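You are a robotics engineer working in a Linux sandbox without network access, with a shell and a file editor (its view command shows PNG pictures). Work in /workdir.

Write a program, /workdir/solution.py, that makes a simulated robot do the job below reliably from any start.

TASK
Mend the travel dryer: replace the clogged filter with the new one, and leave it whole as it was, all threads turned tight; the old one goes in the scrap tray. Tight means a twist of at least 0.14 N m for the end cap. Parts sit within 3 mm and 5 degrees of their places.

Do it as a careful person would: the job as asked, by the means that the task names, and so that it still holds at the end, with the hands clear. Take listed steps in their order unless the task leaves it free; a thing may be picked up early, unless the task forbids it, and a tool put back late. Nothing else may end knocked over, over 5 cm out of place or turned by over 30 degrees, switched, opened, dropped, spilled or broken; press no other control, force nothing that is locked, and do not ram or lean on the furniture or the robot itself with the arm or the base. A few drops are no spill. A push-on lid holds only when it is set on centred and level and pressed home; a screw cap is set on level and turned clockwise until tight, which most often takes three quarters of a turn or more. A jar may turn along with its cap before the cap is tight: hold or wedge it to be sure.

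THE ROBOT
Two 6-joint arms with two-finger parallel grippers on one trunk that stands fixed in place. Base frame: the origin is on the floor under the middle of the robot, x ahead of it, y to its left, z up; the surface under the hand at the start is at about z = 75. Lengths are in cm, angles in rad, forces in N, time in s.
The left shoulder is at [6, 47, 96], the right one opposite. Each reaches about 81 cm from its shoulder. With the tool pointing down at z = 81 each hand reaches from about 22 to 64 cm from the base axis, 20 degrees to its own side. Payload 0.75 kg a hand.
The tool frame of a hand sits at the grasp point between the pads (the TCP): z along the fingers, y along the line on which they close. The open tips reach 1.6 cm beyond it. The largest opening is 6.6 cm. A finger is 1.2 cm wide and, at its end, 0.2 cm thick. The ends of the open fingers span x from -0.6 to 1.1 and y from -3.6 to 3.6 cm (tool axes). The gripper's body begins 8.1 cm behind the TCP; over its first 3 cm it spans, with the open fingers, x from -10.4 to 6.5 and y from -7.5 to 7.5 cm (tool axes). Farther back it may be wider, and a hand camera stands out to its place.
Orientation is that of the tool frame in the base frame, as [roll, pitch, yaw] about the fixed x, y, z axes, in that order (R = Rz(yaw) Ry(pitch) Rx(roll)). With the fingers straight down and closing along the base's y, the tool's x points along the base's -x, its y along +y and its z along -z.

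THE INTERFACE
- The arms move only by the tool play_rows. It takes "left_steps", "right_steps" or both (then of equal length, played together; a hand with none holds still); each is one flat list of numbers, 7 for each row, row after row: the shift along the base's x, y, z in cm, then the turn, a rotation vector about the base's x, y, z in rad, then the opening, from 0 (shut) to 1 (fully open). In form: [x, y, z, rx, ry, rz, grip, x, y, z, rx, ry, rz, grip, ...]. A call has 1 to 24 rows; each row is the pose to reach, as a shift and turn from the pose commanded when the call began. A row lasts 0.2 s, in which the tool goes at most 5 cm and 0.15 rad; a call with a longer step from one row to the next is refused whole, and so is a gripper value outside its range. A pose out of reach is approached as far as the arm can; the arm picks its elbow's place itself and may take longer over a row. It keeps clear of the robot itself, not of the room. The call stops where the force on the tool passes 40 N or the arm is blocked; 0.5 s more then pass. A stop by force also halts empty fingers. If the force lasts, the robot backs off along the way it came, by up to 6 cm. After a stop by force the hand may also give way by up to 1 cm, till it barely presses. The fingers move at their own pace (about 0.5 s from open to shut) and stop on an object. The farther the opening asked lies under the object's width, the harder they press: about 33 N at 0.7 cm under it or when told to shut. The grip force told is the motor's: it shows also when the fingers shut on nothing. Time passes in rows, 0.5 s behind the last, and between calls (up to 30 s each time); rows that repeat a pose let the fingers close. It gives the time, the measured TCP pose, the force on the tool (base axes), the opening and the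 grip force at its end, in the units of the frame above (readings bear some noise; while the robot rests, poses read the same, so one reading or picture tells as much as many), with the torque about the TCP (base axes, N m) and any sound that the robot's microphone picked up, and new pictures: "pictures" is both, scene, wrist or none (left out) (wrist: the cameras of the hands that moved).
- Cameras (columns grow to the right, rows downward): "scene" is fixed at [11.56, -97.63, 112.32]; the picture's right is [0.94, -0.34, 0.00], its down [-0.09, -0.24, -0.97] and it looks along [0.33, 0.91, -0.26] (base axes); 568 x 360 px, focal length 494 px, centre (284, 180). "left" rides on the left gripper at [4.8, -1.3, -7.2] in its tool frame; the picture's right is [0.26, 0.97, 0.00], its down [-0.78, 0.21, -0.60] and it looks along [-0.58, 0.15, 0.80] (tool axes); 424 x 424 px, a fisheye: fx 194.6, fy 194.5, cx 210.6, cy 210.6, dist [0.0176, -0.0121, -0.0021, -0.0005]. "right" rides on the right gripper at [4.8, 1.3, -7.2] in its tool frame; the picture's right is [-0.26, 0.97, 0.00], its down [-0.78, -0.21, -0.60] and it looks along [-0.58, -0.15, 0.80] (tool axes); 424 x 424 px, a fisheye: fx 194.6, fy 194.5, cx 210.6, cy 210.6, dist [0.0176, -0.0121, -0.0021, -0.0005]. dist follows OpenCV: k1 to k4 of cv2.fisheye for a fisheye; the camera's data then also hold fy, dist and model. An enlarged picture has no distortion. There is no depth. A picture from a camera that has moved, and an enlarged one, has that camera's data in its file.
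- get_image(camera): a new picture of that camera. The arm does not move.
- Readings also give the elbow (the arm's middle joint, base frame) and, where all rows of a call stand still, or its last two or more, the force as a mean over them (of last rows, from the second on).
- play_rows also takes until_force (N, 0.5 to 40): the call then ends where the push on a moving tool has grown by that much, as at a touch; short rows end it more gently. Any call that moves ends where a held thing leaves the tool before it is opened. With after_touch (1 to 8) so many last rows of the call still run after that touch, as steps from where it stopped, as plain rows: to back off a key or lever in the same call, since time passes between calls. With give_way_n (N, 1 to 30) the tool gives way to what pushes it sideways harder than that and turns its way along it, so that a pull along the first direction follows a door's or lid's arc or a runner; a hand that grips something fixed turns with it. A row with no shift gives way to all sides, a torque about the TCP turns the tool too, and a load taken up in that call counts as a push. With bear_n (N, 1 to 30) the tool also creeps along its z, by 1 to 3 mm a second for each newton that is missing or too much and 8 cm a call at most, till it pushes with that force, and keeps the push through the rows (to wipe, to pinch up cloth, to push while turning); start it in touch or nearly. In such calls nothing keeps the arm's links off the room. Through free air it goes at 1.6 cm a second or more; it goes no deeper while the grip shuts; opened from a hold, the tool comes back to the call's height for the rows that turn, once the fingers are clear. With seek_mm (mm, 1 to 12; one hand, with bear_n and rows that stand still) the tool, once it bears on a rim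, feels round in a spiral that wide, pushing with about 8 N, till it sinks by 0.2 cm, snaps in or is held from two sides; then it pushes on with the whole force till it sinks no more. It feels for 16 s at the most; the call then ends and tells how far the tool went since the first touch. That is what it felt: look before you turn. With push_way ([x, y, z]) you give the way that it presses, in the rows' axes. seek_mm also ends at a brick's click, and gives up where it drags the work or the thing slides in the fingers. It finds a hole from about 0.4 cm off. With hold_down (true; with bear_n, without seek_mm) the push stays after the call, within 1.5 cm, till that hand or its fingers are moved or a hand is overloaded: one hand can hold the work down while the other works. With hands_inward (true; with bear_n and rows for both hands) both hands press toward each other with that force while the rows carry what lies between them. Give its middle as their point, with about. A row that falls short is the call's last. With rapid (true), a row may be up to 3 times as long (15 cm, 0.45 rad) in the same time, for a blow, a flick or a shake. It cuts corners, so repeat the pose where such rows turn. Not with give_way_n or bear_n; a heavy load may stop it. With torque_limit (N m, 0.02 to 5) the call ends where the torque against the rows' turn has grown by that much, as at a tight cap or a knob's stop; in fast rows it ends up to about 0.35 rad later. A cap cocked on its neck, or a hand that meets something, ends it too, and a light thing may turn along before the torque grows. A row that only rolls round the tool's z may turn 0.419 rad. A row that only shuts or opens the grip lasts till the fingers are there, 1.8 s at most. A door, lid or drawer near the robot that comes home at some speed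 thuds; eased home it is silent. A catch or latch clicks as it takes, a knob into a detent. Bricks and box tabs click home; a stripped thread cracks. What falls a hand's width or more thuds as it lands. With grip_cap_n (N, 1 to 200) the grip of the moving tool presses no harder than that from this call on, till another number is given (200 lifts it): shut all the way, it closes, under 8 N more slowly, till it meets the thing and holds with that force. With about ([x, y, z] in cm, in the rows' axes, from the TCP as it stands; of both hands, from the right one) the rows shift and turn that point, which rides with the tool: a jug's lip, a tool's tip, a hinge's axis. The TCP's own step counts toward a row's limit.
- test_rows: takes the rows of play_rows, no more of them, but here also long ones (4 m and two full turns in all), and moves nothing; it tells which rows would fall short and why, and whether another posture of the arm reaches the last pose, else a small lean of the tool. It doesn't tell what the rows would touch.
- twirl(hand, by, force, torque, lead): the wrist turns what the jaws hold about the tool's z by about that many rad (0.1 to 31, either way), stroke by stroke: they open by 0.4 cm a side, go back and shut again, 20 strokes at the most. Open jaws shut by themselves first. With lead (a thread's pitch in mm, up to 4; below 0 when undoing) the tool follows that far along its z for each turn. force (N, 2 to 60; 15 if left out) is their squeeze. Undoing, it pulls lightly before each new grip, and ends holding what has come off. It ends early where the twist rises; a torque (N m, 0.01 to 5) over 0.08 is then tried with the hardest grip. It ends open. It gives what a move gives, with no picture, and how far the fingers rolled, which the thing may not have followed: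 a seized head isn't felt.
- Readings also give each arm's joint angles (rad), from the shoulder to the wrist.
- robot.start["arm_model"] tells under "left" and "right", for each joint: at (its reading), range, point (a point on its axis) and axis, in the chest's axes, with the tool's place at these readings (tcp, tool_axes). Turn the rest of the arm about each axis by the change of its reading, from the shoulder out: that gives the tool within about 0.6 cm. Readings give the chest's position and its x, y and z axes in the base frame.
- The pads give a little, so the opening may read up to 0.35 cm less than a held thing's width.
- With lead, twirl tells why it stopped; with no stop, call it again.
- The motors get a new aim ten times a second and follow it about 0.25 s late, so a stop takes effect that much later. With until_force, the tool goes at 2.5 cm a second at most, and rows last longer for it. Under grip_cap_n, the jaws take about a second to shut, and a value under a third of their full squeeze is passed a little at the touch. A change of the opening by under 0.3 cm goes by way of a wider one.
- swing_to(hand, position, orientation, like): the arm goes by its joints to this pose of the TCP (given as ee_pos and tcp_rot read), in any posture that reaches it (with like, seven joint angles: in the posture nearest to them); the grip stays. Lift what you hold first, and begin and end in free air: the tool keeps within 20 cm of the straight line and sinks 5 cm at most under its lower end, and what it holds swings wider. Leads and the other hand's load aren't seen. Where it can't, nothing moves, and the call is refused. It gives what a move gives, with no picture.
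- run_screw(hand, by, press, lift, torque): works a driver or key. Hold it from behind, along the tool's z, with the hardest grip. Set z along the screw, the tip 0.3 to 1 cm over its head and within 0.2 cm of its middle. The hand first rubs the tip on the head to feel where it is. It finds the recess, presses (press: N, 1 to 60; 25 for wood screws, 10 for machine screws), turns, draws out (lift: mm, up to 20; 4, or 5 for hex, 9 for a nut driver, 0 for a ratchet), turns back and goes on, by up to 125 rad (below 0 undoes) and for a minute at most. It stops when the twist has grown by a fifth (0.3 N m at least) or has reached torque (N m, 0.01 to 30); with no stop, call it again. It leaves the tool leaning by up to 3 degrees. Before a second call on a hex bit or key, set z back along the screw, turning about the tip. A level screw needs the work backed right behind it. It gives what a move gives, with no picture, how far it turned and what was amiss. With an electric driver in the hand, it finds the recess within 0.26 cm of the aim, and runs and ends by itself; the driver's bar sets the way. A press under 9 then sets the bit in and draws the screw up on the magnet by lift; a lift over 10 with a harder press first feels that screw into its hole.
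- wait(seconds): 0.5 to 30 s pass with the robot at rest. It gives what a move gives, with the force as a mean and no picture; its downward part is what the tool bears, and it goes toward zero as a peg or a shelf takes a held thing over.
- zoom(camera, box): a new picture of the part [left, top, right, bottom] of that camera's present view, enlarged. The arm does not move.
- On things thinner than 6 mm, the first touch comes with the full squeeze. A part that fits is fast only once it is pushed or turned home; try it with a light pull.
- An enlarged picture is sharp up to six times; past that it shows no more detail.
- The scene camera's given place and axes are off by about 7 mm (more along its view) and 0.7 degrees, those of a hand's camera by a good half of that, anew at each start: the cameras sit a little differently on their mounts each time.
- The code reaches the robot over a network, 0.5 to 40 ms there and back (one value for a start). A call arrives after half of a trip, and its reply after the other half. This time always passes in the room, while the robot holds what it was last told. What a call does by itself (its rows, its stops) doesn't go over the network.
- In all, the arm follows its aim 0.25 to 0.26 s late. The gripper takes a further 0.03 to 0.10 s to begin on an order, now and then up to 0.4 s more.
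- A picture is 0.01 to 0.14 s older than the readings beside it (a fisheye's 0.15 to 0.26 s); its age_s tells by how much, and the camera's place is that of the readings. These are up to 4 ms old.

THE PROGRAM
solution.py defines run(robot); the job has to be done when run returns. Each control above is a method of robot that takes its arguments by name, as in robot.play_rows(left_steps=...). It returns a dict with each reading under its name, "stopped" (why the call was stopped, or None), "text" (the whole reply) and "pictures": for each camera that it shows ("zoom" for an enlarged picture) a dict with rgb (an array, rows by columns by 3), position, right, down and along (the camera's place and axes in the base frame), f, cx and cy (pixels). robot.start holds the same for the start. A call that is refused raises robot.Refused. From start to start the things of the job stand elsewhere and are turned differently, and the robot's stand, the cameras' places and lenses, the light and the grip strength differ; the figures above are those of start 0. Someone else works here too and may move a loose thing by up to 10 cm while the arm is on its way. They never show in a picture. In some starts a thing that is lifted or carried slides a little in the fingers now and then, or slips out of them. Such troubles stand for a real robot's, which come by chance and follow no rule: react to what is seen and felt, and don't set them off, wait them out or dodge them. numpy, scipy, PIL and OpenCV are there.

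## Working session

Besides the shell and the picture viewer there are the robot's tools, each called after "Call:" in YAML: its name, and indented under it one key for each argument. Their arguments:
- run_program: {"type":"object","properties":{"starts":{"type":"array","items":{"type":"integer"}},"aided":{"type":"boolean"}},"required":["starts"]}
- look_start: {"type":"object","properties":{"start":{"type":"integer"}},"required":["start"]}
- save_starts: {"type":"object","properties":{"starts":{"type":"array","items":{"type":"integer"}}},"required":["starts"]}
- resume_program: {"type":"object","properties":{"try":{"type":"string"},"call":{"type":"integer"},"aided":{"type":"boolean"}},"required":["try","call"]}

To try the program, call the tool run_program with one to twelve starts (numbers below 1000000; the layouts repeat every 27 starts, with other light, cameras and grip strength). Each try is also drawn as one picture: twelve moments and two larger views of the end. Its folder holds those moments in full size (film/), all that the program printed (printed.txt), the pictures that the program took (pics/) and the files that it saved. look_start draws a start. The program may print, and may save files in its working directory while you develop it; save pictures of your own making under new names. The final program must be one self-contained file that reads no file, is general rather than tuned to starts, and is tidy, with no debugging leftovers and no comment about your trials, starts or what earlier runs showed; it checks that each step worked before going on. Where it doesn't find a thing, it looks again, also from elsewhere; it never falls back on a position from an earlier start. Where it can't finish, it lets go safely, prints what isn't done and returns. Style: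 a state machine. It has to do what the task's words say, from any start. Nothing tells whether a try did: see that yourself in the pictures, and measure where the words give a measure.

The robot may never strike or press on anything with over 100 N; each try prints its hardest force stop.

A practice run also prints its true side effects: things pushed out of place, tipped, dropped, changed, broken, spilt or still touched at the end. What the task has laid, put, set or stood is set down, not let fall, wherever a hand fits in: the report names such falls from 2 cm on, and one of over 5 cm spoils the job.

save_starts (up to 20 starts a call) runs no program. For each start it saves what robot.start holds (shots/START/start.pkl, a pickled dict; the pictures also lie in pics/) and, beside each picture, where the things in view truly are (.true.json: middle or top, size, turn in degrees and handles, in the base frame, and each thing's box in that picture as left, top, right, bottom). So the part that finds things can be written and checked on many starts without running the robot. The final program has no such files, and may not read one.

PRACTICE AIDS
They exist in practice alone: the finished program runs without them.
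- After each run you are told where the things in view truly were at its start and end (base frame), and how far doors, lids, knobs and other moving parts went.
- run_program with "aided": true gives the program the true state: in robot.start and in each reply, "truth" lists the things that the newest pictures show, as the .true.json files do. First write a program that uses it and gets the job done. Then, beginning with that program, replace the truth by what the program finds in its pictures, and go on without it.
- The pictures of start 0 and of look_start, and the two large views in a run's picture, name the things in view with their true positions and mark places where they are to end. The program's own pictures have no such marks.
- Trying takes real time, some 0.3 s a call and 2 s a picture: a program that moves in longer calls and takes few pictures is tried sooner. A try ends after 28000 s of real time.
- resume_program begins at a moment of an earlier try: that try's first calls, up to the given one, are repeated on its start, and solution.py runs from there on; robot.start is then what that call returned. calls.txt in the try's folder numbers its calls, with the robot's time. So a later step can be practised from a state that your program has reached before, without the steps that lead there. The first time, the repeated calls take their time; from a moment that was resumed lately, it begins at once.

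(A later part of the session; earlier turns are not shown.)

```bash
cd /workdir && cat src/c_vision.py src/d_things.py
```

```text
class Picture:
    """A picture with its lens and the camera's place and axes in a chosen frame."""

    def __init__(self, data, place=None, axes=None):
        self.data = data
        self.place = np.array(data["position"]) if place is None else place
        self.axes = np.column_stack([data["right"], data["down"], data["along"]]) if axes is None else axes
        self.rgb = np.asarray(data["rgb"], np.float32)
        self.grey = cv2.GaussianBlur(self.rgb.mean(2), (0, 0), 0.8)
        self.focal = np.array([data["f"], data.get("fy", data["f"])])
        self.middle = np.array([data["cx"], data["cy"]]) - 0.5
        self.fisheye = data.get("model") == "fisheye"

    def tinted(self, colour):
        """The same view, bright where it is teal or red and dark elsewhere."""
        red, green, blue = np.moveaxis(cv2.GaussianBlur(self.rgb, (0, 0), 0.8), 2, 0)
        cool = np.maximum(green, blue)
        tint = (np.minimum(green, blue) - red) / (cool + 8) if colour == "teal" else (red - cool) / (red + 8)
        picture = copy.copy(self)
        picture.grey = (40 + 200 * np.clip(tint, 0, 1)).astype(np.float32)
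        return picture

    def bend(self, angle):
        return angle * np.polyval([*self.data["dist"][::-1], 1.0], angle * angle)

    def project(self, points):
        local = (points - self.place) @ self.axes
        if self.fisheye:
            radial = np.hypot(local[..., 0], local[..., 1]) + 1e-9
            scale = self.bend(np.minimum(np.arctan2(radial, local[..., 2]), 1.5)) / radial
        else:
            scale = 1 / np.maximum(local[..., 2], 1e-3)
        return local[..., :2] * scale[..., None] * self.focal + self.middle

    def rays(self, pixels):
        flat = (np.asarray(pixels, float) - self.middle) / self.focal
        if self.fisheye:
            radial = np.linalg.norm(flat, axis=-1, keepdims=True) + 1e-9
            table = np.linspace(0, 1.4, 300)
            flat = flat / radial * np.tan(np.interp(radial, self.bend(table), table))
        return unit(np.concatenate([flat, np.ones_like(flat[..., :1])], -1)) @ self.axes.T

    def on_level(self, pixels, height):
        rays = self.rays(pixels)
        return self.place + rays * (height - self.place[2]) / np.minimum(rays[..., 2:], -0.02)

    def shows(self, pixels, margin=3):
        size = np.array(self.grey.shape[::-1])
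        inside = ((pixels >= margin) & (pixels < size - 1 - margin)).all(-1)
        if self.fisheye:
            inside &= np.linalg.norm(pixels - self.middle, axis=-1) < size[0] / 2 - margin
        return inside

    def sample(self, pixels, layer=None):
        layer = self.grey if layer is None else layer
        grid = np.ascontiguousarray(pixels, np.float32).reshape(-1, pixels.shape[-2], 2)
        values = cv2.remap(layer, grid, None, cv2.INTER_LINEAR, borderMode=cv2.BORDER_REPLICATE)
        return values.reshape(pixels.shape[:-1] + layer.shape[2:])


class Edges:
    """Points on a thing's edges: their direction, their outer side, and whether that side
    is brighter (+1), darker (-1) or either (0)."""

    def __init__(self, points, along, outward, sign, group=0):
        self.points, self.along, self.outward = np.broadcast_arrays(points, along, outward)
        self.sign = np.broadcast_to(sign, len(self.points))
        self.group = np.broadcast_to(group, len(self.points))

    def fields(self):
        return self.points, self.along, self.outward, self.sign, self.group

    @staticmethod
    def joined(parts):
        return Edges(*(np.concatenate(field) for field in zip(*(part.fields() for part in parts))))

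    def only(self, keep):
        return Edges(*(field[keep] for field in self.fields()))

    def placed(self, position, rotation):
        return Edges(position + self.points @ rotation.T, self.along @ rotation.T,
                     self.outward @ rotation.T, self.sign, self.group)

    def seen_in(self, picture):
        """Their pixels, and there the unit normals that point to the outer side."""
        pixels = picture.project(self.points)
        along = unit(picture.project(self.points + 0.01 * self.along) - pixels)
        normals = np.column_stack([along[:, 1], -along[:, 0]])
        outward = picture.project(self.points + 0.01 * self.outward) - pixels
        return pixels, normals * np.where((normals * outward).sum(1) < 0, -1, 1)[:, None]


def contrast(outer, inner, sign):
    step = (outer - inner) / (outer + inner + 30.0)
    return np.where(sign == 0, np.abs(step), step * sign)


def best_shifts(picture, edges, shifts, spacing, count):
    """A few distinct shifts, out of many, that lay the edges best on those in the picture."""
    edges = edges.only(slice(None, None, max(1, len(edges.sign) // 130)))
    pixels, normals = edges.seen_in(picture)
    width = max(1.0, spacing * picture.focal[0] / norm(edges.points.mean(0) - picture.place))
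    layer = cv2.GaussianBlur(picture.grey, (0, 0), 0.45 * width)
    scores = []
    for batch in np.array_split(shifts, 1 + len(shifts) // 2000):
        moved = picture.project(edges.points + batch[:, None])
        steps = contrast(picture.sample(moved + 0.8 * width * normals, layer),
                         picture.sample(moved - 0.8 * width * normals, layer), edges.sign)
        scores.append((np.tanh(steps / 0.05) * picture.shows(moved)).mean(1))
    scores, sight = np.concatenate(scores), unit(edges.points.mean(0) - picture.place)
    for _ in range(count):
        best = shifts[scores.argmax()]
        yield best
        way = shifts - best
        scores[np.linalg.norm(way - 0.8 * np.outer(way @ sight, sight), axis=1) < 1.2 * spacing] = -1


def find_steps(picture, pixels, normals, sign, reach):
    """Along each normal: the distance to the clearest edge within reach, and its contrast."""
    span = np.arange(-reach - 1.5, reach + 1.51, 0.5)
    profile = picture.sample(pixels[:, None] + span[:, None] * normals[:, None])
    slope = profile[:, 4:] - profile[:, :-4]
    slope = np.where(sign[:, None] == 0, np.abs(slope), slope * sign[:, None])
    span, rows = span[2:-2], np.arange(len(pixels))
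    peak = (slope[:, 1:-1] >= slope[:, :-2]) & (slope[:, 1:-1] > slope[:, 2:])
    merit = np.where(peak, slope[:, 1:-1] * (1 - 0.5 * (span[1:-1] / reach) ** 2), 0)
    best = merit.argmax(1) + 1
    before, top, after = (slope[rows, best + k] for k in (-1, 0, 1))
    offset = span[best] + 0.25 * np.clip((before - after) / np.minimum(before - 2 * top + after, -1e-6), -2, 2)
    strength = np.where(merit.max(1) > 0, top / (2 * profile[rows, best + 2] + 30.0), 0)
    return offset, strength * picture.shows(pixels)


class Fit:
    """A pose fitted to a picture's edges, with the share of them that agree."""

    def __init__(self, position, rotation, share=0.0, shares=None, merit=0.0):
        self.position, self.rotation, self.share, self.shares, self.merit = position, rotation, share, shares, merit

    @property
    def axis(self):
        return self.rotation[:, 2]


def fit_edges(picture, edges_at, start, turned, shift, reach, trust):
    """Refines a pose, beginning at a shift from it. edges_at(position, rotation) gives the edges in
    sight; trust is how far the pose may be off: three lengths and three angles about its own axes."""
    position, rotation = start + shift, turned
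    scale = picture.focal[0] / norm(position - picture.place)
    prior = 1 / np.asarray(trust, float) ** 2
    for shrink in (1, 0.8, 0.6, 0.4, 0.3, 0, 0):
        span = max(2.0, round(reach * scale * shrink))
        edges = edges_at(position, rotation)
        if len(edges.sign) < 12:
            return Fit(position, rotation)
        pixels, normals = edges.seen_in(picture)
        offset, strength = find_steps(picture, pixels, normals, edges.sign, span)
        arms = edges.points - position
        motions = [*turned.T[:, None], *(np.cross(axis, arms) for axis in turned.T)]
        jacobian = np.column_stack([((picture.project(edges.points + 1e-3 * motion) - pixels) * normals).sum(1)
                                    for motion in motions]) / 1e-3
        drift = np.r_[(position - start) @ turned, turn_vector(rotation @ turned.T) @ turned]
        step = np.zeros(6)
        for softness in (0.6, 0.3, 0.2, 0.2):
            miss = offset - jacobian @ step
            weight = np.clip(strength / 0.06, 0, 1) ** 2 / (1 + (miss / (softness * span)) ** 2) ** 2 / 0.5 ** 2
            hessian = jacobian.T @ (jacobian * weight[:, None]) + np.diag(prior)
            step = np.linalg.solve(hessian, jacobian.T @ (weight * offset) - prior * drift)
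        position, rotation = position + turned @ step[:3], turn(turned @ step[3:]) @ rotation
    miss = offset - jacobian @ step
    agree = (np.abs(miss) < 0.9) & (strength > 0.015)
    shares = {int(group): float(agree[edges.group == group].mean()) for group in np.unique(edges.group)}
    merit = np.mean(np.tanh(strength / 0.06) / (1 + (miss / 0.7) ** 2))
    return Fit(position, rotation, float(agree.mean()), shares, float(merit))


def shift_grid(picture, position, across, deep, spacing):
    """Shifts that fill a cylinder about the line of sight."""
    sight = turn(swing(UP, position - picture.place))
    ticks = np.arange(-math.ceil(across / spacing), math.ceil(across / spacing) + 1) * spacing
    depths = np.arange(-math.ceil(deep / spacing / 3), math.ceil(deep / spacing / 3) + 1) * spacing * 3
    grid = np.stack(np.meshgrid(ticks, ticks, depths), -1).reshape(-1, 3)
    return grid[np.hypot(grid[:, 0], grid[:, 1]) <= across + spacing / 2] @ sight.T


def rim(radius, depth, sign, group=0, count=72):
    """A circle about a round part's axis, so far under its top."""
    angles = (np.arange(count) + 0.37) * 2 * math.pi / count
    outward = np.column_stack([np.cos(angles), np.sin(angles), np.zeros(count)])
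    return Edges(radius * outward - depth * UP, np.cross(UP, outward), outward, sign, group)


def hull_seen(picture, corners):
    """A frame that looks at a convex body, and the corners on its outline in their order."""
    sight = turn(swing(UP, corners.mean(0) - picture.place))
    local = (corners - picture.place) @ sight
    flat = (local[:, :2] / np.maximum(local[:, 2:], 0.2)).astype(np.float32)
    order = cv2.convexHull(flat, returnPoints=False)[:, 0]
    return sight, corners[order], flat[order]


def outline(picture, corners, sign, group=0, count=90):
    """Edges spread evenly along the outline of the convex body with these corners."""
    _, first, flat = hull_seen(picture, corners)
    sides = np.roll(first, -1, 0) - first
    ends = np.r_[0, np.cumsum(np.linalg.norm(np.roll(flat, -1, 0) - flat, axis=1))]
    way = np.interp((np.arange(count) + 0.5) / count * ends[-1], ends, np.arange(len(ends)))
    side = way.astype(int)
    points = first[side] + sides[side] * (way - side)[:, None]
    return Edges(points, unit(sides[side]), unit(points - corners.mean(0)), sign, group)


def overlaps(picture, points, corners, margin=0.004):
    """Which points appear within the outline of the convex body with these corners."""
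    sight, _, flat = hull_seen(picture, corners)
    local = (points - picture.place) @ sight
    sides = unit(np.roll(flat, -1, 0) - flat)
    to = (local[:, :2] / np.maximum(local[:, 2:], 1e-3))[:, None] - flat
    return (sides[:, 0] * to[..., 1] - sides[:, 1] * to[..., 0] > -margin).all(1)


def turned_shape(profile, count=60):
    """Corners of a round body with these radii at these depths under its top."""
    return np.vstack([rim(radius, depth, 0, count=count).points for radius, depth in profile])


def level_grid(middle, extent, per_cm):
    ticks = np.arange(-round(extent * per_cm), round(extent * per_cm) + 1) / per_cm
    return np.stack(np.meshgrid(ticks + middle[0], ticks + middle[1], [middle[2]]), -1)[:, :, 0]


def find_circles(picture, middle, extent, radius, count=4):
    """Middles of the clearest level circles of this radius near a point, with their clearness."""
    per_cm = min(12.0, 0.8 * picture.focal[0] / (picture.place[2] - middle[2]))
    grid = level_grid(middle, extent + radius + 0.5, per_cm)
    pixels = picture.project(grid)
    blur = max(0.1, 0.4 * picture.focal[0] / norm(middle - picture.place) / per_cm)
    flat = np.log(picture.sample(pixels, cv2.GaussianBlur(picture.grey, (0, 0), blur)) + 15)
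    slope = (cv2.Sobel(flat, -1, 1, 0) + 1j * cv2.Sobel(flat, -1, 0, 1)) * picture.shows(pixels) / 8
    grain = slope ** 2 / (np.abs(slope) ** 2 + 0.012 ** 2)
    ticks = np.arange(-int(1.2 * radius * per_cm) - 2, int(1.2 * radius * per_cm) + 3)
    spokes = ticks[None, :] + 1j * ticks[:, None] + 1e-6
    scores = []
    for size in (0.94, 1.0, 1.06):
        ring = np.exp(-0.5 * ((np.abs(spokes) - size * radius * per_cm) / 0.7) ** 2)
        kernel = ring / ring.sum() * (spokes / np.abs(spokes)) ** 2
        scores.append(sum(cv2.filter2D(np.float32(part(grain)), -1, np.float32(part(kernel)),
                                       borderType=cv2.BORDER_CONSTANT) for part in (np.real, np.imag)))
    score = np.max(scores, 0) * (np.linalg.norm(grid - middle, axis=-1) <= extent)
    found = []
    for _ in range(count):
        best = np.unravel_index(score.argmax(), score.shape)
        found.append((grid[best], float(score[best])))
        score[np.linalg.norm(grid - grid[best], axis=-1) < 0.6 * radius] = -1
    return found


def facing(picture, edges, least):
    """The edges whose outer side is turned toward the camera."""
    return edges.only((unit(picture.place - edges.points) * edges.outward).sum(1) > least)


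def uncovered(picture, edges, *bodies):
    for corners in bodies:
        edges = edges.only(~overlaps(picture, edges.points, corners))
    return edges


class Thing:
    """Something to be seen. Its corners and edges are given about its own origin and axes.
    It counts as seen where the share `sure` of its edges is found."""

    sure = 0.5
    colour = None
    corners = None

    def corners_at(self, position, rotation=LEVEL):
        return position + self.corners @ rotation.T

    def edges(self, picture, position, rotation):
        raise NotImplementedError


class Part(Thing):
    """A round part, with its origin in the middle of its top.

    seat: how far its top lies over the dryer's neck when it is in place.
    entry: how far its foot is over the neck where its close fit begins.
    bite: how far the fingertips reach down its side.
    aim: how well the fingers must be centred on it.  circle: the radius of its clearest rim.
    """

    aim, entry, sure = 0.2, 0.0, 0.6

    def __init__(self, name, radius, height, chamfer, seat, bite):
        self.name, self.radius, self.circle, self.height = name, radius, radius - chamfer / 2, height
        self.seat, self.bite = seat, bite
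        self.corners = turned_shape([(radius - chamfer, 0), (radius, chamfer), (radius, height)])


class Filter(Part):
    """A pleated drum between two discs; the foot of one that stands in the neck is hidden."""

    TOP = turned_shape([(1.98, 0), (2.1, 0.12), (2.1, 0.4)])

    def __init__(self, name, steps=(0.12, 2.6, 2.88)):
        super().__init__(name, 2.1, 3.0, 0.12, seat=1.6, bite=1.25)
        self.steps = Edges.joined([rim(2.1, depth, 0, 2 + group, 96) for group, depth in enumerate(steps)])

    def edges(self, picture, position, rotation):
        return Edges.joined([outline(picture, position + self.TOP @ rotation.T, 0),
                             facing(picture, rim(1.98, 0, 0, 1).placed(position, rotation), -0.3),
                             facing(picture, self.steps.placed(position, rotation), 0.05)])


class Cage(Part):
    entry = 1.6

    def __init__(self):
        super().__init__("mesh cage", 2.4, 1.9, 0.1, seat=1.9, bite=1.45)

    def edges(self, picture, position, rotation):
        return Edges.joined([outline(picture, self.corners_at(position, rotation), 0),
                             facing(picture, rim(2.3, 0, 0, 1).placed(position, rotation), -0.3),
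                             facing(picture, rim(2.4, 0.11, 0, 2).placed(position, rotation), 0.05)])


class Cap(Part):
    aim = 0.13
    SLOTS = Edges.joined([rim(radius + side * 0.105, 0, side, count=60)
                          for radius in (0.814, 1.267, 1.72, 2.174) for side in (-1, 1)])

    def __init__(self):
        super().__init__("end cap", 2.95, 3.4, 0.25, seat=2.4, bite=2.4)

    def edges(self, picture, position, rotation):
        return self.SLOTS.placed(position, rotation)


class Bore(Thing):
    """The mouth of the empty neck."""

    name, circle, seat = "empty neck", 2.17, 0.0
    corners = turned_shape([(3.0, 0)])

    def edges(self, picture, position, rotation):
        return rim(self.circle, 0, 1).placed(position, rotation)


class Collar(Thing):
    """The line under the neck at which the teal body begins."""

    name, colour = "dryer's neck", "teal"
    corners = turned_shape([(3.2, 0), (3.2, 4)], 24)

    def __init__(self, count):
        self.count = count

    def edges(self, picture, position, rotation):
        arc = facing(picture, rim(3.03, 1.4, 1, 2, self.count).placed(position, rotation), 0.03)
        return Edges(arc.points, arc.along, -rotation[:, 2], arc.sign, arc.group)


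def handle_shape(depth):
    angles = np.linspace(0, 2 * math.pi, 32, endpoint=False)
    section = np.column_stack([np.cos(angles), np.sin(angles)])
    section /= (np.abs(section) ** 2.6).sum(1, keepdims=True) ** (1 / 2.6)
    return np.vstack([np.column_stack([np.full(32, out), section * size - [0, depth]])
                      for out, size in ((2.6, [1.46, 1.9]), (13.1, [1.53, 1.86]), (13.6, [1.03, 1.36]))])


class Dryer(Thing):
    """The teal body, with its origin on top of the neck and its x along the handle."""

    name, colour, height, sure = "dryer", "teal", 16.8, 0.45
    HANDLE_DEPTH = 4.75
    HANDLE = handle_shape(HANDLE_DEPTH)
    BARREL = turned_shape([(2.97, 1.45), (3.1, 3.0), (3.1, 6.5), (2.8, 9.0), (2.5, 11.8)], 40)
    TOP = turned_shape([(2.95, -2.4), (3.0, 1.45)], 24)
    corners = np.vstack([HANDLE, BARREL])

    def edges(self, picture, position, rotation):
        handle, barrel, top = (position + body @ rotation.T for body in (self.HANDLE, self.BARREL, self.TOP))
        return Edges.joined([uncovered(picture, outline(picture, handle, -1, 0, 70), barrel, top),
                             uncovered(picture, outline(picture, barrel, -1, 1, 70), handle, top),
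                             uncovered(picture, Collar(40).edges(picture, position, rotation), handle)])

    def guesses(self, picture, count=3):
        """The places and turns that lay its body best on what is teal in the picture."""
        teal = cv2.GaussianBlur(np.float32(picture.tinted("teal").grey > 85), (0, 0), 1.5)
        places = level_grid([34, 5, TABLE + self.height], 32, 1.0).reshape(-1, 3)
        places = places[(places[:, 0] > 15) & (places[:, 0] < 52)]
        toward = unit((picture.place - places) * [1, 1, 0])

        def teal_at(*points):
            pixels = picture.project(np.stack(points, 1))
            return (picture.sample(pixels, teal) * picture.shows(pixels)).sum(1)

        barrel = teal_at(*(places + 2.2 * toward - depth * UP for depth in (3, 6, 9))) - 2 * teal_at(places)
        places, barrel = places[barrel > -0.5], barrel[barrel > -0.5]
        yaws = np.radians(np.arange(0, 360, 8))
        inside = np.array([[out, 0, -self.HANDLE_DEPTH] for out in (4.3, 8.5, 10, 11.5, 12.7)])
        outside = np.array([[out, side, -self.HANDLE_DEPTH]
                            for out, side in ((9, 3.2), (9, -3.2), (12, 3.2), (12, -3.2), (15.5, 0))])
        scores = np.column_stack([barrel + teal_at(*(places + point for point in inside @ turn(UP * yaw).T))
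                                  - teal_at(*(places + point for point in outside @ turn(UP * yaw).T)) for yaw in yaws])
        for _ in range(count):
            place, yaw = np.unravel_index(scores.argmax(), scores.shape)
            if scores[place, yaw] > 3.5:
                yield places[place], yaws[yaw]
            scores[np.linalg.norm(places - places[place], axis=1) < 4] = 0


class Tray(Thing):
    """The red tray, with its origin in the middle of its floor and its x along its length."""

    name, colour, height = "scrap tray", "red", 0.4
    corners = np.vstack([rim(1.2, depth, 0, count=24).points + [x * (5.3 - inset), y * (3.8 - inset), 0]
                         for x in (-1, 1) for y in (-1, 1) for depth, inset in ((-2.4, 0), (0.4, 0.4))])

    def edges(self, picture, position, rotation):
        return outline(picture, self.corners_at(position, rotation), -1)

    def guesses(self, picture):
        """The poses of red patches of its size."""
        grid = level_grid([35, -18, TABLE + 1.8], 32, 4)
        pixels = picture.project(grid)
        red = (picture.sample(pixels, picture.tinted("red").grey) > 110) & picture.shows(pixels) & (grid[..., 0] < 62)
        count, labels = cv2.connectedComponents(np.uint8(red))
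        for label in range(1, count):
            middle, (length, width), angle = cv2.minAreaRect(np.float32(grid[labels == label][:, :2]))
            if 70 < length * width < 260:
                yield at_height(middle, TABLE + self.height), turn(UP * math.radians(angle + 90 * (width > length)))


CAP, CAGE, OLD_FILTER, NEW_FILTER = Cap(), Cage(), Filter("clogged filter"), Filter("new filter")
SEATED_FILTER = Filter("filter in the neck", steps=(0.12,))
BORE, COLLAR, DRYER, TRAY = Bore(), Collar(180), Dryer(), Tray()


def measure(picture, thing, position, rotation, across, trust, covers=(), deep=None):
    """Fits a thing that lies within `across` of a pose, and within `deep` along the line of
    sight; `covers` are bodies that may hide it."""
    picture = picture.tinted(thing.colour) if thing.colour else picture

    def edges_at(position, rotation):
        edges = uncovered(picture, thing.edges(picture, position, rotation), *covers)
        return edges.only(picture.shows(picture.project(edges.points)))

    spacing = max(0.06, across / 9)
    edges, best = edges_at(position, rotation), Fit(position, rotation)
    if len(edges.sign) < 12:
        return best
    shifts = shift_grid(picture, position, across, across if deep is None else deep, spacing)
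    for tried, shift in enumerate(best_shifts(picture, edges, shifts, spacing, 16)):
        fit = fit_edges(picture, edges_at, position, rotation, shift, max(0.15, 1.5 * spacing), trust)
        best = max(best, fit, key=lambda fit: fit.merit)
        if tried >= 3 and best.share > 0.75:
            break
    return best
```

```bash
cd /workdir && cat src/e_eye.py src/f_hand.py src/g_bench.py
```

```text
def finger_edges(opening):
    """The straight edges of both fingers' outlines, in the tool frame."""
    lines = (([-2.347, 0.576, -4.0], [-0.273, 0.002, 1.779], 16, [0, -1, 0]),
             ([-0.19, 0.002, 1.782], [0.42, 0.005, 1.806], 6, [0, -1, 0]),
             ([0.784, 0.366, 1.4], [1.312, 1.481, -1.2], 14, [0, 1, 1]))
    parts = []
    for side in (1, -1):
        for first, last, count, outward in lines:
            first, last, mirror = np.array(first), np.array(last), np.array([1, side, 1])
            points = first + (last - first) * np.linspace(0.05, 0.95, count)[:, None] + [0, opening / 2, 0]
            parts.append(Edges(points * mirror, unit(last - first) * mirror, outward * mirror, 1, len(parts)))
    return Edges.joined(parts)


def finger_shapes(opening):
    """Corners of both fingers, in the tool frame."""
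    sections = ((1.8, -0.3, 0.45, 0.0, 0.25), (1.4, -0.45, 0.8, 0.0, 0.4), (-4.0, -2.4, 1.8, 0.0, 2.7))
    corners = np.array([[x, y + opening / 2, z] for z, *xs, inner, outer in sections for x in xs for y in (inner, outer)])
    return [corners, corners * [1, -1, 1]]


class Eye:
    """A hand's camera. Its pictures are placed in the base frame by the arm's readings."""

    def __init__(self, link, arm):
        self.link, self.arm = link, arm
        self.lens = Picture(link.robot.start["pictures"][arm.side])
        self.place = (self.lens.place - arm.position) @ arm.rotation
        self.axes = turn(turn_vector(arm.rotation.T @ self.lens.axes))

    def placed(self, data):
        rotation = self.arm.rotation
        return Picture(data, self.arm.position + rotation @ self.place, rotation @ self.axes)

    def look(self):
        return self.placed(self.link.call("get_image", camera=self.arm.side)["pictures"][self.arm.side])

    def look_at(self, points, margin=8):
        """The most detailed picture that holds these points."""
        pixels = self.placed(self.lens.data).project(np.asarray(points))
        low, high = pixels.min(0), pixels.max(0)
        half = min(140, max(36, (high - low).max() / 2 + margin))
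        middle = np.clip((low + high) / 2, half, np.array(self.lens.grey.shape[::-1]) - half)
        box = [int(value) for value in (*(middle - half), *(middle + half))]
        data = self.link.call("zoom", camera=self.arm.side, box=box)["pictures"]["zoom"]
        return self.placed(data) if data["f"] > self.lens.focal[0] else self.look()

    def calibrate(self):
        """Corrects the camera's place on the hand by where the fingers appear."""
        position, rotation = self.arm.position, self.arm.rotation
        fingers = finger_edges(self.arm.opening)
        edges = fingers.placed(position, rotation)
        picture = self.look_at(edges.points, 22)
        shift, = best_shifts(picture, edges, shift_grid(picture, position, 1.0, 1.8, 0.1), 0.1, 1)
        fit = fit_edges(picture, fingers.placed, position, rotation, shift, 0.15, [0.5] * 3 + [0.006] * 3)
        if fit.share < 0.8 or min(fit.shares.values()) < 0.4:
            return False
        self.place = (picture.place - fit.position) @ fit.rotation
        self.axes = fit.rotation.T @ picture.axes
        return True


class Hand(Arm):
    """An arm with its camera and the part that it holds."""

    SQUEEZE = 24
    BALLS = np.array([[0, 3.6, 0.9, 0.8], [-0.3, 4.2, -1.8, 1.5], [-0.5, 4.8, -5.3, 2.2], [0, 5.3, -9.8, 2.3],
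                      [0, 1.8, -9.8, 2.5], [-8.2, 0.8, -10.2, 2.2], [-4.5, 0, -11.5, 2.0], [4.8, 1.3, -8.2, 1.7],
                      [0, 0, -14.5, 3.0], [0, 0, -19.0, 3.5]])
    BALLS = np.vstack([BALLS, BALLS * [1, -1, 1, 1]])

    def __init__(self, link, side):
        super().__init__(link, side)
        self.eye = Eye(link, self)
        self.rest_position = np.array([30.0, math.copysign(32.0, self.shoulder[1]), 107.0])
        self.load, self.load_position, self.load_rotation = None, None, None

    def play(self, rows, **options):
        reply = super().play(rows, **options)
        if self.load and self.opening < 2 * self.load.radius - 1.0:
            part, self.load = self.load, None
            raise Trouble(f"the {part.name} slipped out of the {self.side} hand")
        return reply

    def balls(self, position, rotation):
        """Middles and radii of balls that fill the hand and its load at this pose."""
        balls = self.BALLS
        if self.load:
            middle = self.load_position - self.load_rotation[:, 2] * self.load.height / 2
            balls = np.vstack([balls, [*middle, self.load.radius]])
        return position + balls[:, :3] @ rotation.T, balls[:, 3]

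    def load_pose(self):
        return self.position + self.rotation @ self.load_position, self.rotation @ self.load_rotation

    def load_foot(self):
        top, rotation = self.load_pose()
        return top - self.load.height * rotation[:, 2]

    def covers(self):
        """The bodies that stand in the camera's way."""
        bodies = [self.position + corners @ self.rotation.T for corners in finger_shapes(self.opening)]
        return bodies + [self.load.corners_at(*self.load_pose())] if self.load else bodies

    def sight_length(self, point):
        return norm(point - self.position - self.rotation @ self.eye.place)

    def picture_of(self, corners, across):
        return self.eye.look_at(corners, 4 + across * self.eye.lens.focal[0] / self.sight_length(corners.mean(0)))

    def see(self, thing, position, across=0.6, tilt=0.04, deep=None):
        """The pose of a round thing that stands about where it is expected; None if it doesn't."""
        picture = self.picture_of(thing.corners_at(position), across)
        fit = measure(picture, thing, position, LEVEL, across, (1, 1, 1, tilt, tilt, 1e-4), self.covers(), deep)
        return fit if fit.share > thing.sure else None

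    def see_dryer(self, neck, yaw, across, turns=(0,)):
        """The pose of the dryer near this one, sought from these turns; None if it isn't there."""
        picture, fits = self.picture_of(DRYER.corners_at(neck, turn(UP * yaw)), across), []
        for by in turns:
            fits.append(measure(picture, DRYER, neck + 5 * (heading(yaw) - heading(yaw + by)), turn(UP * (yaw + by)),
                                across, (1.5, 1.5, 1.5, 0.05, 0.05, 0.15), self.covers()))
        fit = max(fits, key=lambda fit: fit.merit)
        return fit if fit.share > DRYER.sure and fit.shares.get(1, 0) + fit.shares.get(2, 0) > 0.6 else None

    def see_circle(self, thing, middle):
        """Looks closely whether a circle at a thing's level is that thing, upright; returns its pose if so."""
        deep = 0.5 + 0.05 * self.sight_length(middle)
        fit = self.see(thing, middle, 0.45, 0.08, deep)
        return fit if fit and degrees_between(fit.axis, UP) < 12 and abs(fit.position[2] - middle[2]) < deep else None

    def find(self, thing, position, extent, picture=None):
        """The pose of an upright round thing within `extent` of a point; None if it isn't there."""
        for middle, clearness in find_circles(picture or self.eye.look(), position, extent, thing.circle, 3):
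            fit = clearness > 0.25 and self.see_circle(thing, middle)
            if fit:
                return fit
        return None

    def level_by(self, fit, gain=1.0):
        """Corrects the hand's rotation by a thing that is upright, and returns the thing's position."""
        change = turn(gain * swing(fit.axis, UP))
        self.correction = change @ self.correction
        return self.position + change @ (fit.position - self.position)

    def upright(self):
        """The nearest rotation with the fingers straight down."""
        return turn(swing(-self.rotation[:, 2], UP)) @ self.rotation

    @staticmethod
    def grip_position(part, top, rotation):
        """Where the TCP goes for the fingertips to reach down the part's sides by its bite."""
        down = -rotation[2, 2]
        along = 1.75 - (part.bite / 2 - 0.45 * math.sqrt(max(0.0, 1 - down ** 2))) / down
        return top - UP * part.bite / 2 - along * rotation[:, 2]

    def close_in(self, part, top, rotation):
        """Lowers the open fingers round a part, looking again at each step; returns its top."""
        for height in (part.bite + 0.9, 0.0):
            for _ in range(3):
                aim = self.grip_position(part, top, rotation) + height * UP
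                self.move(aim, rotation, 0.12, pace=0.5 if height == 0 else 1.5, tries=1)
                fit = self.see(part, top)
                if not fit:
                    raise Trouble(f"the {part.name} is not under the {self.side} hand")
                top = self.level_by(fit, 0.6 if height else 0.0)
                miss = self.grip_position(part, top, rotation) + height * UP - self.position
                if norm(miss[:2]) < part.aim + 0.03 * height and abs(miss[2]) < (0.7 if height else 0.2):
                    break
        return top

    def clasp(self, part, top):
        """Shuts the fingers on a part and notes how it lies in them."""
        self.set_opening(0, grip_cap_n=self.SQUEEZE)
        if abs(self.opening - 2 * part.radius + 0.17) > 0.3:
            raise Trouble(f"the {self.side} hand did not get hold of the {part.name}")
        self.load = part
        self.load_position, self.load_rotation = (top - self.position) @ self.rotation * [1, 0, 1], self.rotation.T

    def check_load(self, picture=None, showing=None):
        """Looks how the part lies in the fingers now: it may have slid or tipped between them."""
        part, (position, rotation), fits = showing or self.load, self.load_pose(), []
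        picture = picture or self.picture_of(part.corners_at(position, rotation), 1.2)
        for tip, across in ((0, 0.5), (0, 1.4), (0.25, 1.2), (-0.25, 1.2)):
            fits.append(measure(picture, part, position, turn(tip * self.rotation[:, 1]) @ rotation, across,
                                (1, 1, 1, 0.15, 0.15, 1e-4), self.covers()[:2]))
            if fits[-1].share > 0.75:
                break
        fit = max(fits, key=lambda fit: fit.merit)
        if fit.share < part.sure:
            return False
        self.load_position = (fit.position - self.position) @ self.rotation
        self.load_rotation = self.rotation.T @ fit.rotation
        return True

    def pose_for_load(self, foot, rotation):
        """The tool's pose, near this rotation, at which its load stands upright on a point."""
        rotation = turn(swing(rotation @ self.load_rotation[:, 2], UP)) @ rotation
        return foot + self.load.height * UP - rotation @ self.load_position, rotation

    def bear_down(self, force, rows=10):
        return self.stand(rows, bear_n=force, push_way=[0, 0, -1])

    def let_go(self):
        """Opens the fingers and lifts them clear of what they held."""
        part, self.load = self.load, None
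        self.set_opening(2 * part.radius + 1.8)
        self.glide(self.position + (part.bite + 1.2) * UP, self.rotation, pace=0.8)
        self.grip = 1.0


class Bench:
    """Both hands and what is known of the things on the table: ways, views and searches."""

    def __init__(self, robot):
        self.link = Link(robot)
        self.left, self.right = Hand(self.link, "left"), Hand(self.link, "right")
        self.neck, self.handle_yaw, self.tray = None, None, None
        self.on_table = {}

    def obstacles(self, hand, but=None):
        """Balls that fill what this hand must keep clear of."""
        other = self.right if hand is self.left else self.left
        balls = [np.column_stack(other.balls(other.position, other.rotation))]
        if self.neck is not None:
            balls += [[*self.neck - depth * UP, 3.2] for depth in (0.3, 3, 6, 9, 12)]
            balls += [[*self.neck - 19 * UP, 6.3]]
            balls += [[*self.neck - 4.5 * UP + out * heading(self.handle_yaw), 2.1] for out in (5, 7.5, 10, 12.3)]
        balls += [[*top - UP * part.height / 2, part.radius + 0.3]
                  for part, top in self.on_table.items() if part is not but]
        return np.vstack(balls)

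    def clearance(self, hand, poses, but=None):
        obstacles, least = self.obstacles(hand, but), math.inf
        for pose in poses:
            middles, radii = hand.balls(*pose)
            gaps = np.linalg.norm(middles[:, None] - obstacles[:, :3], axis=-1) - radii[:, None] - obstacles[:, 3]
            least = min(least, gaps.min())
        return least

    def travel(self, hand, position, rotation):
        """Goes to a pose by the lowest way that is clear."""
        start, goal = (hand.position, hand.rotation), (position, hand.eased(position, rotation))
        needed = min(3.0, self.clearance(hand, [start, goal]) - 0.3)
        for height in (0, 86, 92, 97, 101, 105, 109):
            way = [(at_height(place, height), hand.eased(at_height(place, height), turned))
                   for place, turned in (start, goal) if place[2] < height] + [goal]
            poses = [(a + part * (b - a), turn(part * turn_vector(after @ before.T)) @ before)
                     for (a, before), (b, after) in zip([start] + way, way) for part in np.linspace(0, 1, 16)]
            if self.clearance(hand, poses) > needed:
                break
        for pose in way:
            hand.move(*pose, within=1.0)

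    def rest(self, hand):
        self.travel(hand, hand.rest_position, TOOL_DOWN)

    def calibrate(self, hand):
        """Calibrates a camera, trying its fingers against several backgrounds."""
        for yaw, lean, out in ((0, 0.7, 0), (0, 1.0, 0), (-0.4, 0.85, 3), (0.4, 0.85, 3), (0, 0.5, 5)):
            hand.move(np.array([32.0 + out, 0.66 * hand.rest_position[1], 110.0]), pointing(yaw, lean), 1.5)
            if hand.eye.calibrate():
                return
        raise Trouble(f"the {hand.side} camera does not make out its fingers")

    def views(self, hand, target):
        """Takes the hand to one place after another from which it sees the table round a point."""
        side = math.copysign(1.0, hand.shoulder[1])
        for x, y, z in ((-1, 9, 109), (9, 14, 108), (-1, -3, 110), (4, 24, 108), (12, 4, 104)):
            position = np.array([min(max(target[0] + x, 28), 44), side * max(side * target[1] + y, 4), z])
            self.travel(hand, position, TOOL_DOWN)
            yield hand.eye.look()

    def find_dryer(self):
        hand = self.left
        for picture in self.views(hand, [31, 9] if self.neck is None else self.neck):
            for guess in DRYER.guesses(picture):
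                fit = hand.see_dryer(*guess, 2.2, (0, -0.17, 0.17, -0.34, 0.34))
                if fit and abs(fit.position[2] - TABLE - DRYER.height) < 2.5:
                    self.neck, self.handle_yaw = at_height(fit.position, TABLE + DRYER.height), bearing(fit.rotation[:, 0])
                    return
        raise Trouble("the dryer is not to be seen standing on the table")

    def topmost(self):
        """What is uppermost on the dryer; None if nothing sits there as it should."""
        hand = self.left
        for offset in ([-1, 0, 7.5], [0, 3, 7.5]):
            self.travel(hand, self.neck + offset, TOOL_DOWN)
            picture = hand.eye.look()
            for thing in (CAP, CAGE, SEATED_FILTER, BORE):
                fit = hand.find(thing, self.neck + thing.seat * UP, 3.0, picture)
                if fit:
                    self.neck = at_height(fit.position, self.neck[2])
                    return thing
        return None

    def find_tray(self):
        hand = self.right
        for picture in self.views(hand, [35, -18] if self.tray is None else self.tray):
            if self.see_tray(picture):
                return
        raise Trouble("the scrap tray is not to be seen")

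    def see_tray(self, picture):
        for guess in TRAY.guesses(picture):
            fit = measure(picture, TRAY, *guess, 1.2, (1.5, 1.5, 1.0, 0.02, 0.02, 0.15), self.right.covers())
            if fit.share > TRAY.sure:
                self.tray = fit.position
                return True
        return False

    def spot_part(self, hand, picture, part):
        """Looks for a part that stands on the table in this picture."""
        others = [top for other, top in self.on_table.items() if other is not part]
        for middle, clearness in find_circles(picture, np.array([34, 16, TABLE + part.height]), 34, part.circle, 6):
            if clearness > 0.45 and 18 < middle[0] < 58 and apart(middle, self.neck) > 7:
                fit = hand.see_circle(part, middle)
                if fit and all(apart(fit.position, top) > 3 for top in others):
                    self.on_table[part] = at_height(fit.position, middle[2])
                    return True
        return False

    def find_part(self, part):
        for picture in self.views(self.left, self.on_table.get(part, self.neck + [2, 14, 0])):
            if self.spot_part(self.left, picture, part):
                return
        raise Trouble(f"the {part.name} is not to be seen standing on the table")

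    def free_spot(self):
        """The handiest place on the bare mat to the left of the dryer."""
        hand, ground = self.left, at_height(self.neck, TABLE)
        self.travel(hand, np.array([44.0, min(self.neck[1] + 19, 38.0), 102.0]), TOOL_DOWN)
        picture, grid = hand.eye.look(), level_grid([34, ground[1] + 18, TABLE], 24, 2)
        pixels = picture.project(grid)
        colours = picture.sample(pixels, cv2.GaussianBlur(picture.rgb, (0, 0), 1.0))
        grey = colours.mean(-1)
        mat = np.median(grey[np.linalg.norm(grid - ground - [2, 14, 0], axis=-1) < 9])
        strange = (grey > 1.7 * mat + 10) | (grey < 0.4 * mat) | (np.ptp(colours, axis=-1) > 0.3 * grey + 8)
        clutter = cv2.blur(np.float32(strange | ~picture.shows(pixels)), (21, 21), borderType=cv2.BORDER_REPLICATE)
        cost = 60 * clutter + 0.2 * np.linalg.norm(grid - ground - [0, 17, 0], axis=-1)
        too_near = [27.5 - grid[..., 0], grid[..., 0] - 41, ground[1] + 8 - grid[..., 1]]
        for place, distance in [(ground, 14.0)] + [(top, 9.5) for top in self.on_table.values()]:
            too_near.append(distance - np.linalg.norm(grid[..., :2] - place[:2], axis=-1))
        cost += 2 * np.maximum(0, too_near).sum(0)
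        return grid.reshape(-1, 3)[cost.argmin()]

    def grip_rotation(self, hand, part, top):
        """The most upright grip on a part that is within reach and clear of other things, and its clearance."""
        choices = []
        for lean in (0.0, 0.35, 0.55, 0.7, 0.85):
            for swivel in np.radians(np.arange(-84, 85, 12)):
                yaw = bearing(top - hand.shoulder) + swivel
                rotation = pointing(yaw, lean)
                poses = [(hand.grip_position(part, top, rotation) + height * UP, rotation) for height in (0, 3, 6)]
                if hand.stretch(*poses[1]) < hand.WRIST_REACH + 0.5:
                    room = min(2.0, self.clearance(hand, poses, part))
                    choices.append((room - 3 * lean - 0.4 * abs(swivel if lean else yaw), yaw, lean, room))
        if not choices:
            raise Trouble(f"the {part.name} is out of the {hand.side} hand's reach")
        _, yaw, lean, room = max(choices)
        return pointing(yaw, lean), room

    def setting_rotation(self, hand, foot):
        """The rotation for standing the load on a point that keeps the hand clear of other things."""
        choices = []
        for swivel in np.radians(np.arange(-84, 85, 12)):
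            yaw = bearing(foot - hand.shoulder) + swivel
            rotation = turn(UP * (yaw - bearing(-hand.rotation[:, 0]))) @ hand.rotation
            poses = [hand.pose_for_load(foot + height * UP, rotation) for height in (0, 3, 6)]
            beyond = max(0.0, hand.stretch(*poses[1]) - hand.WRIST_REACH)
            choices.append((min(3.0, self.clearance(hand, poses)) - beyond - 0.4 * abs(swivel), yaw, rotation))
        return max(choices)[2]
```

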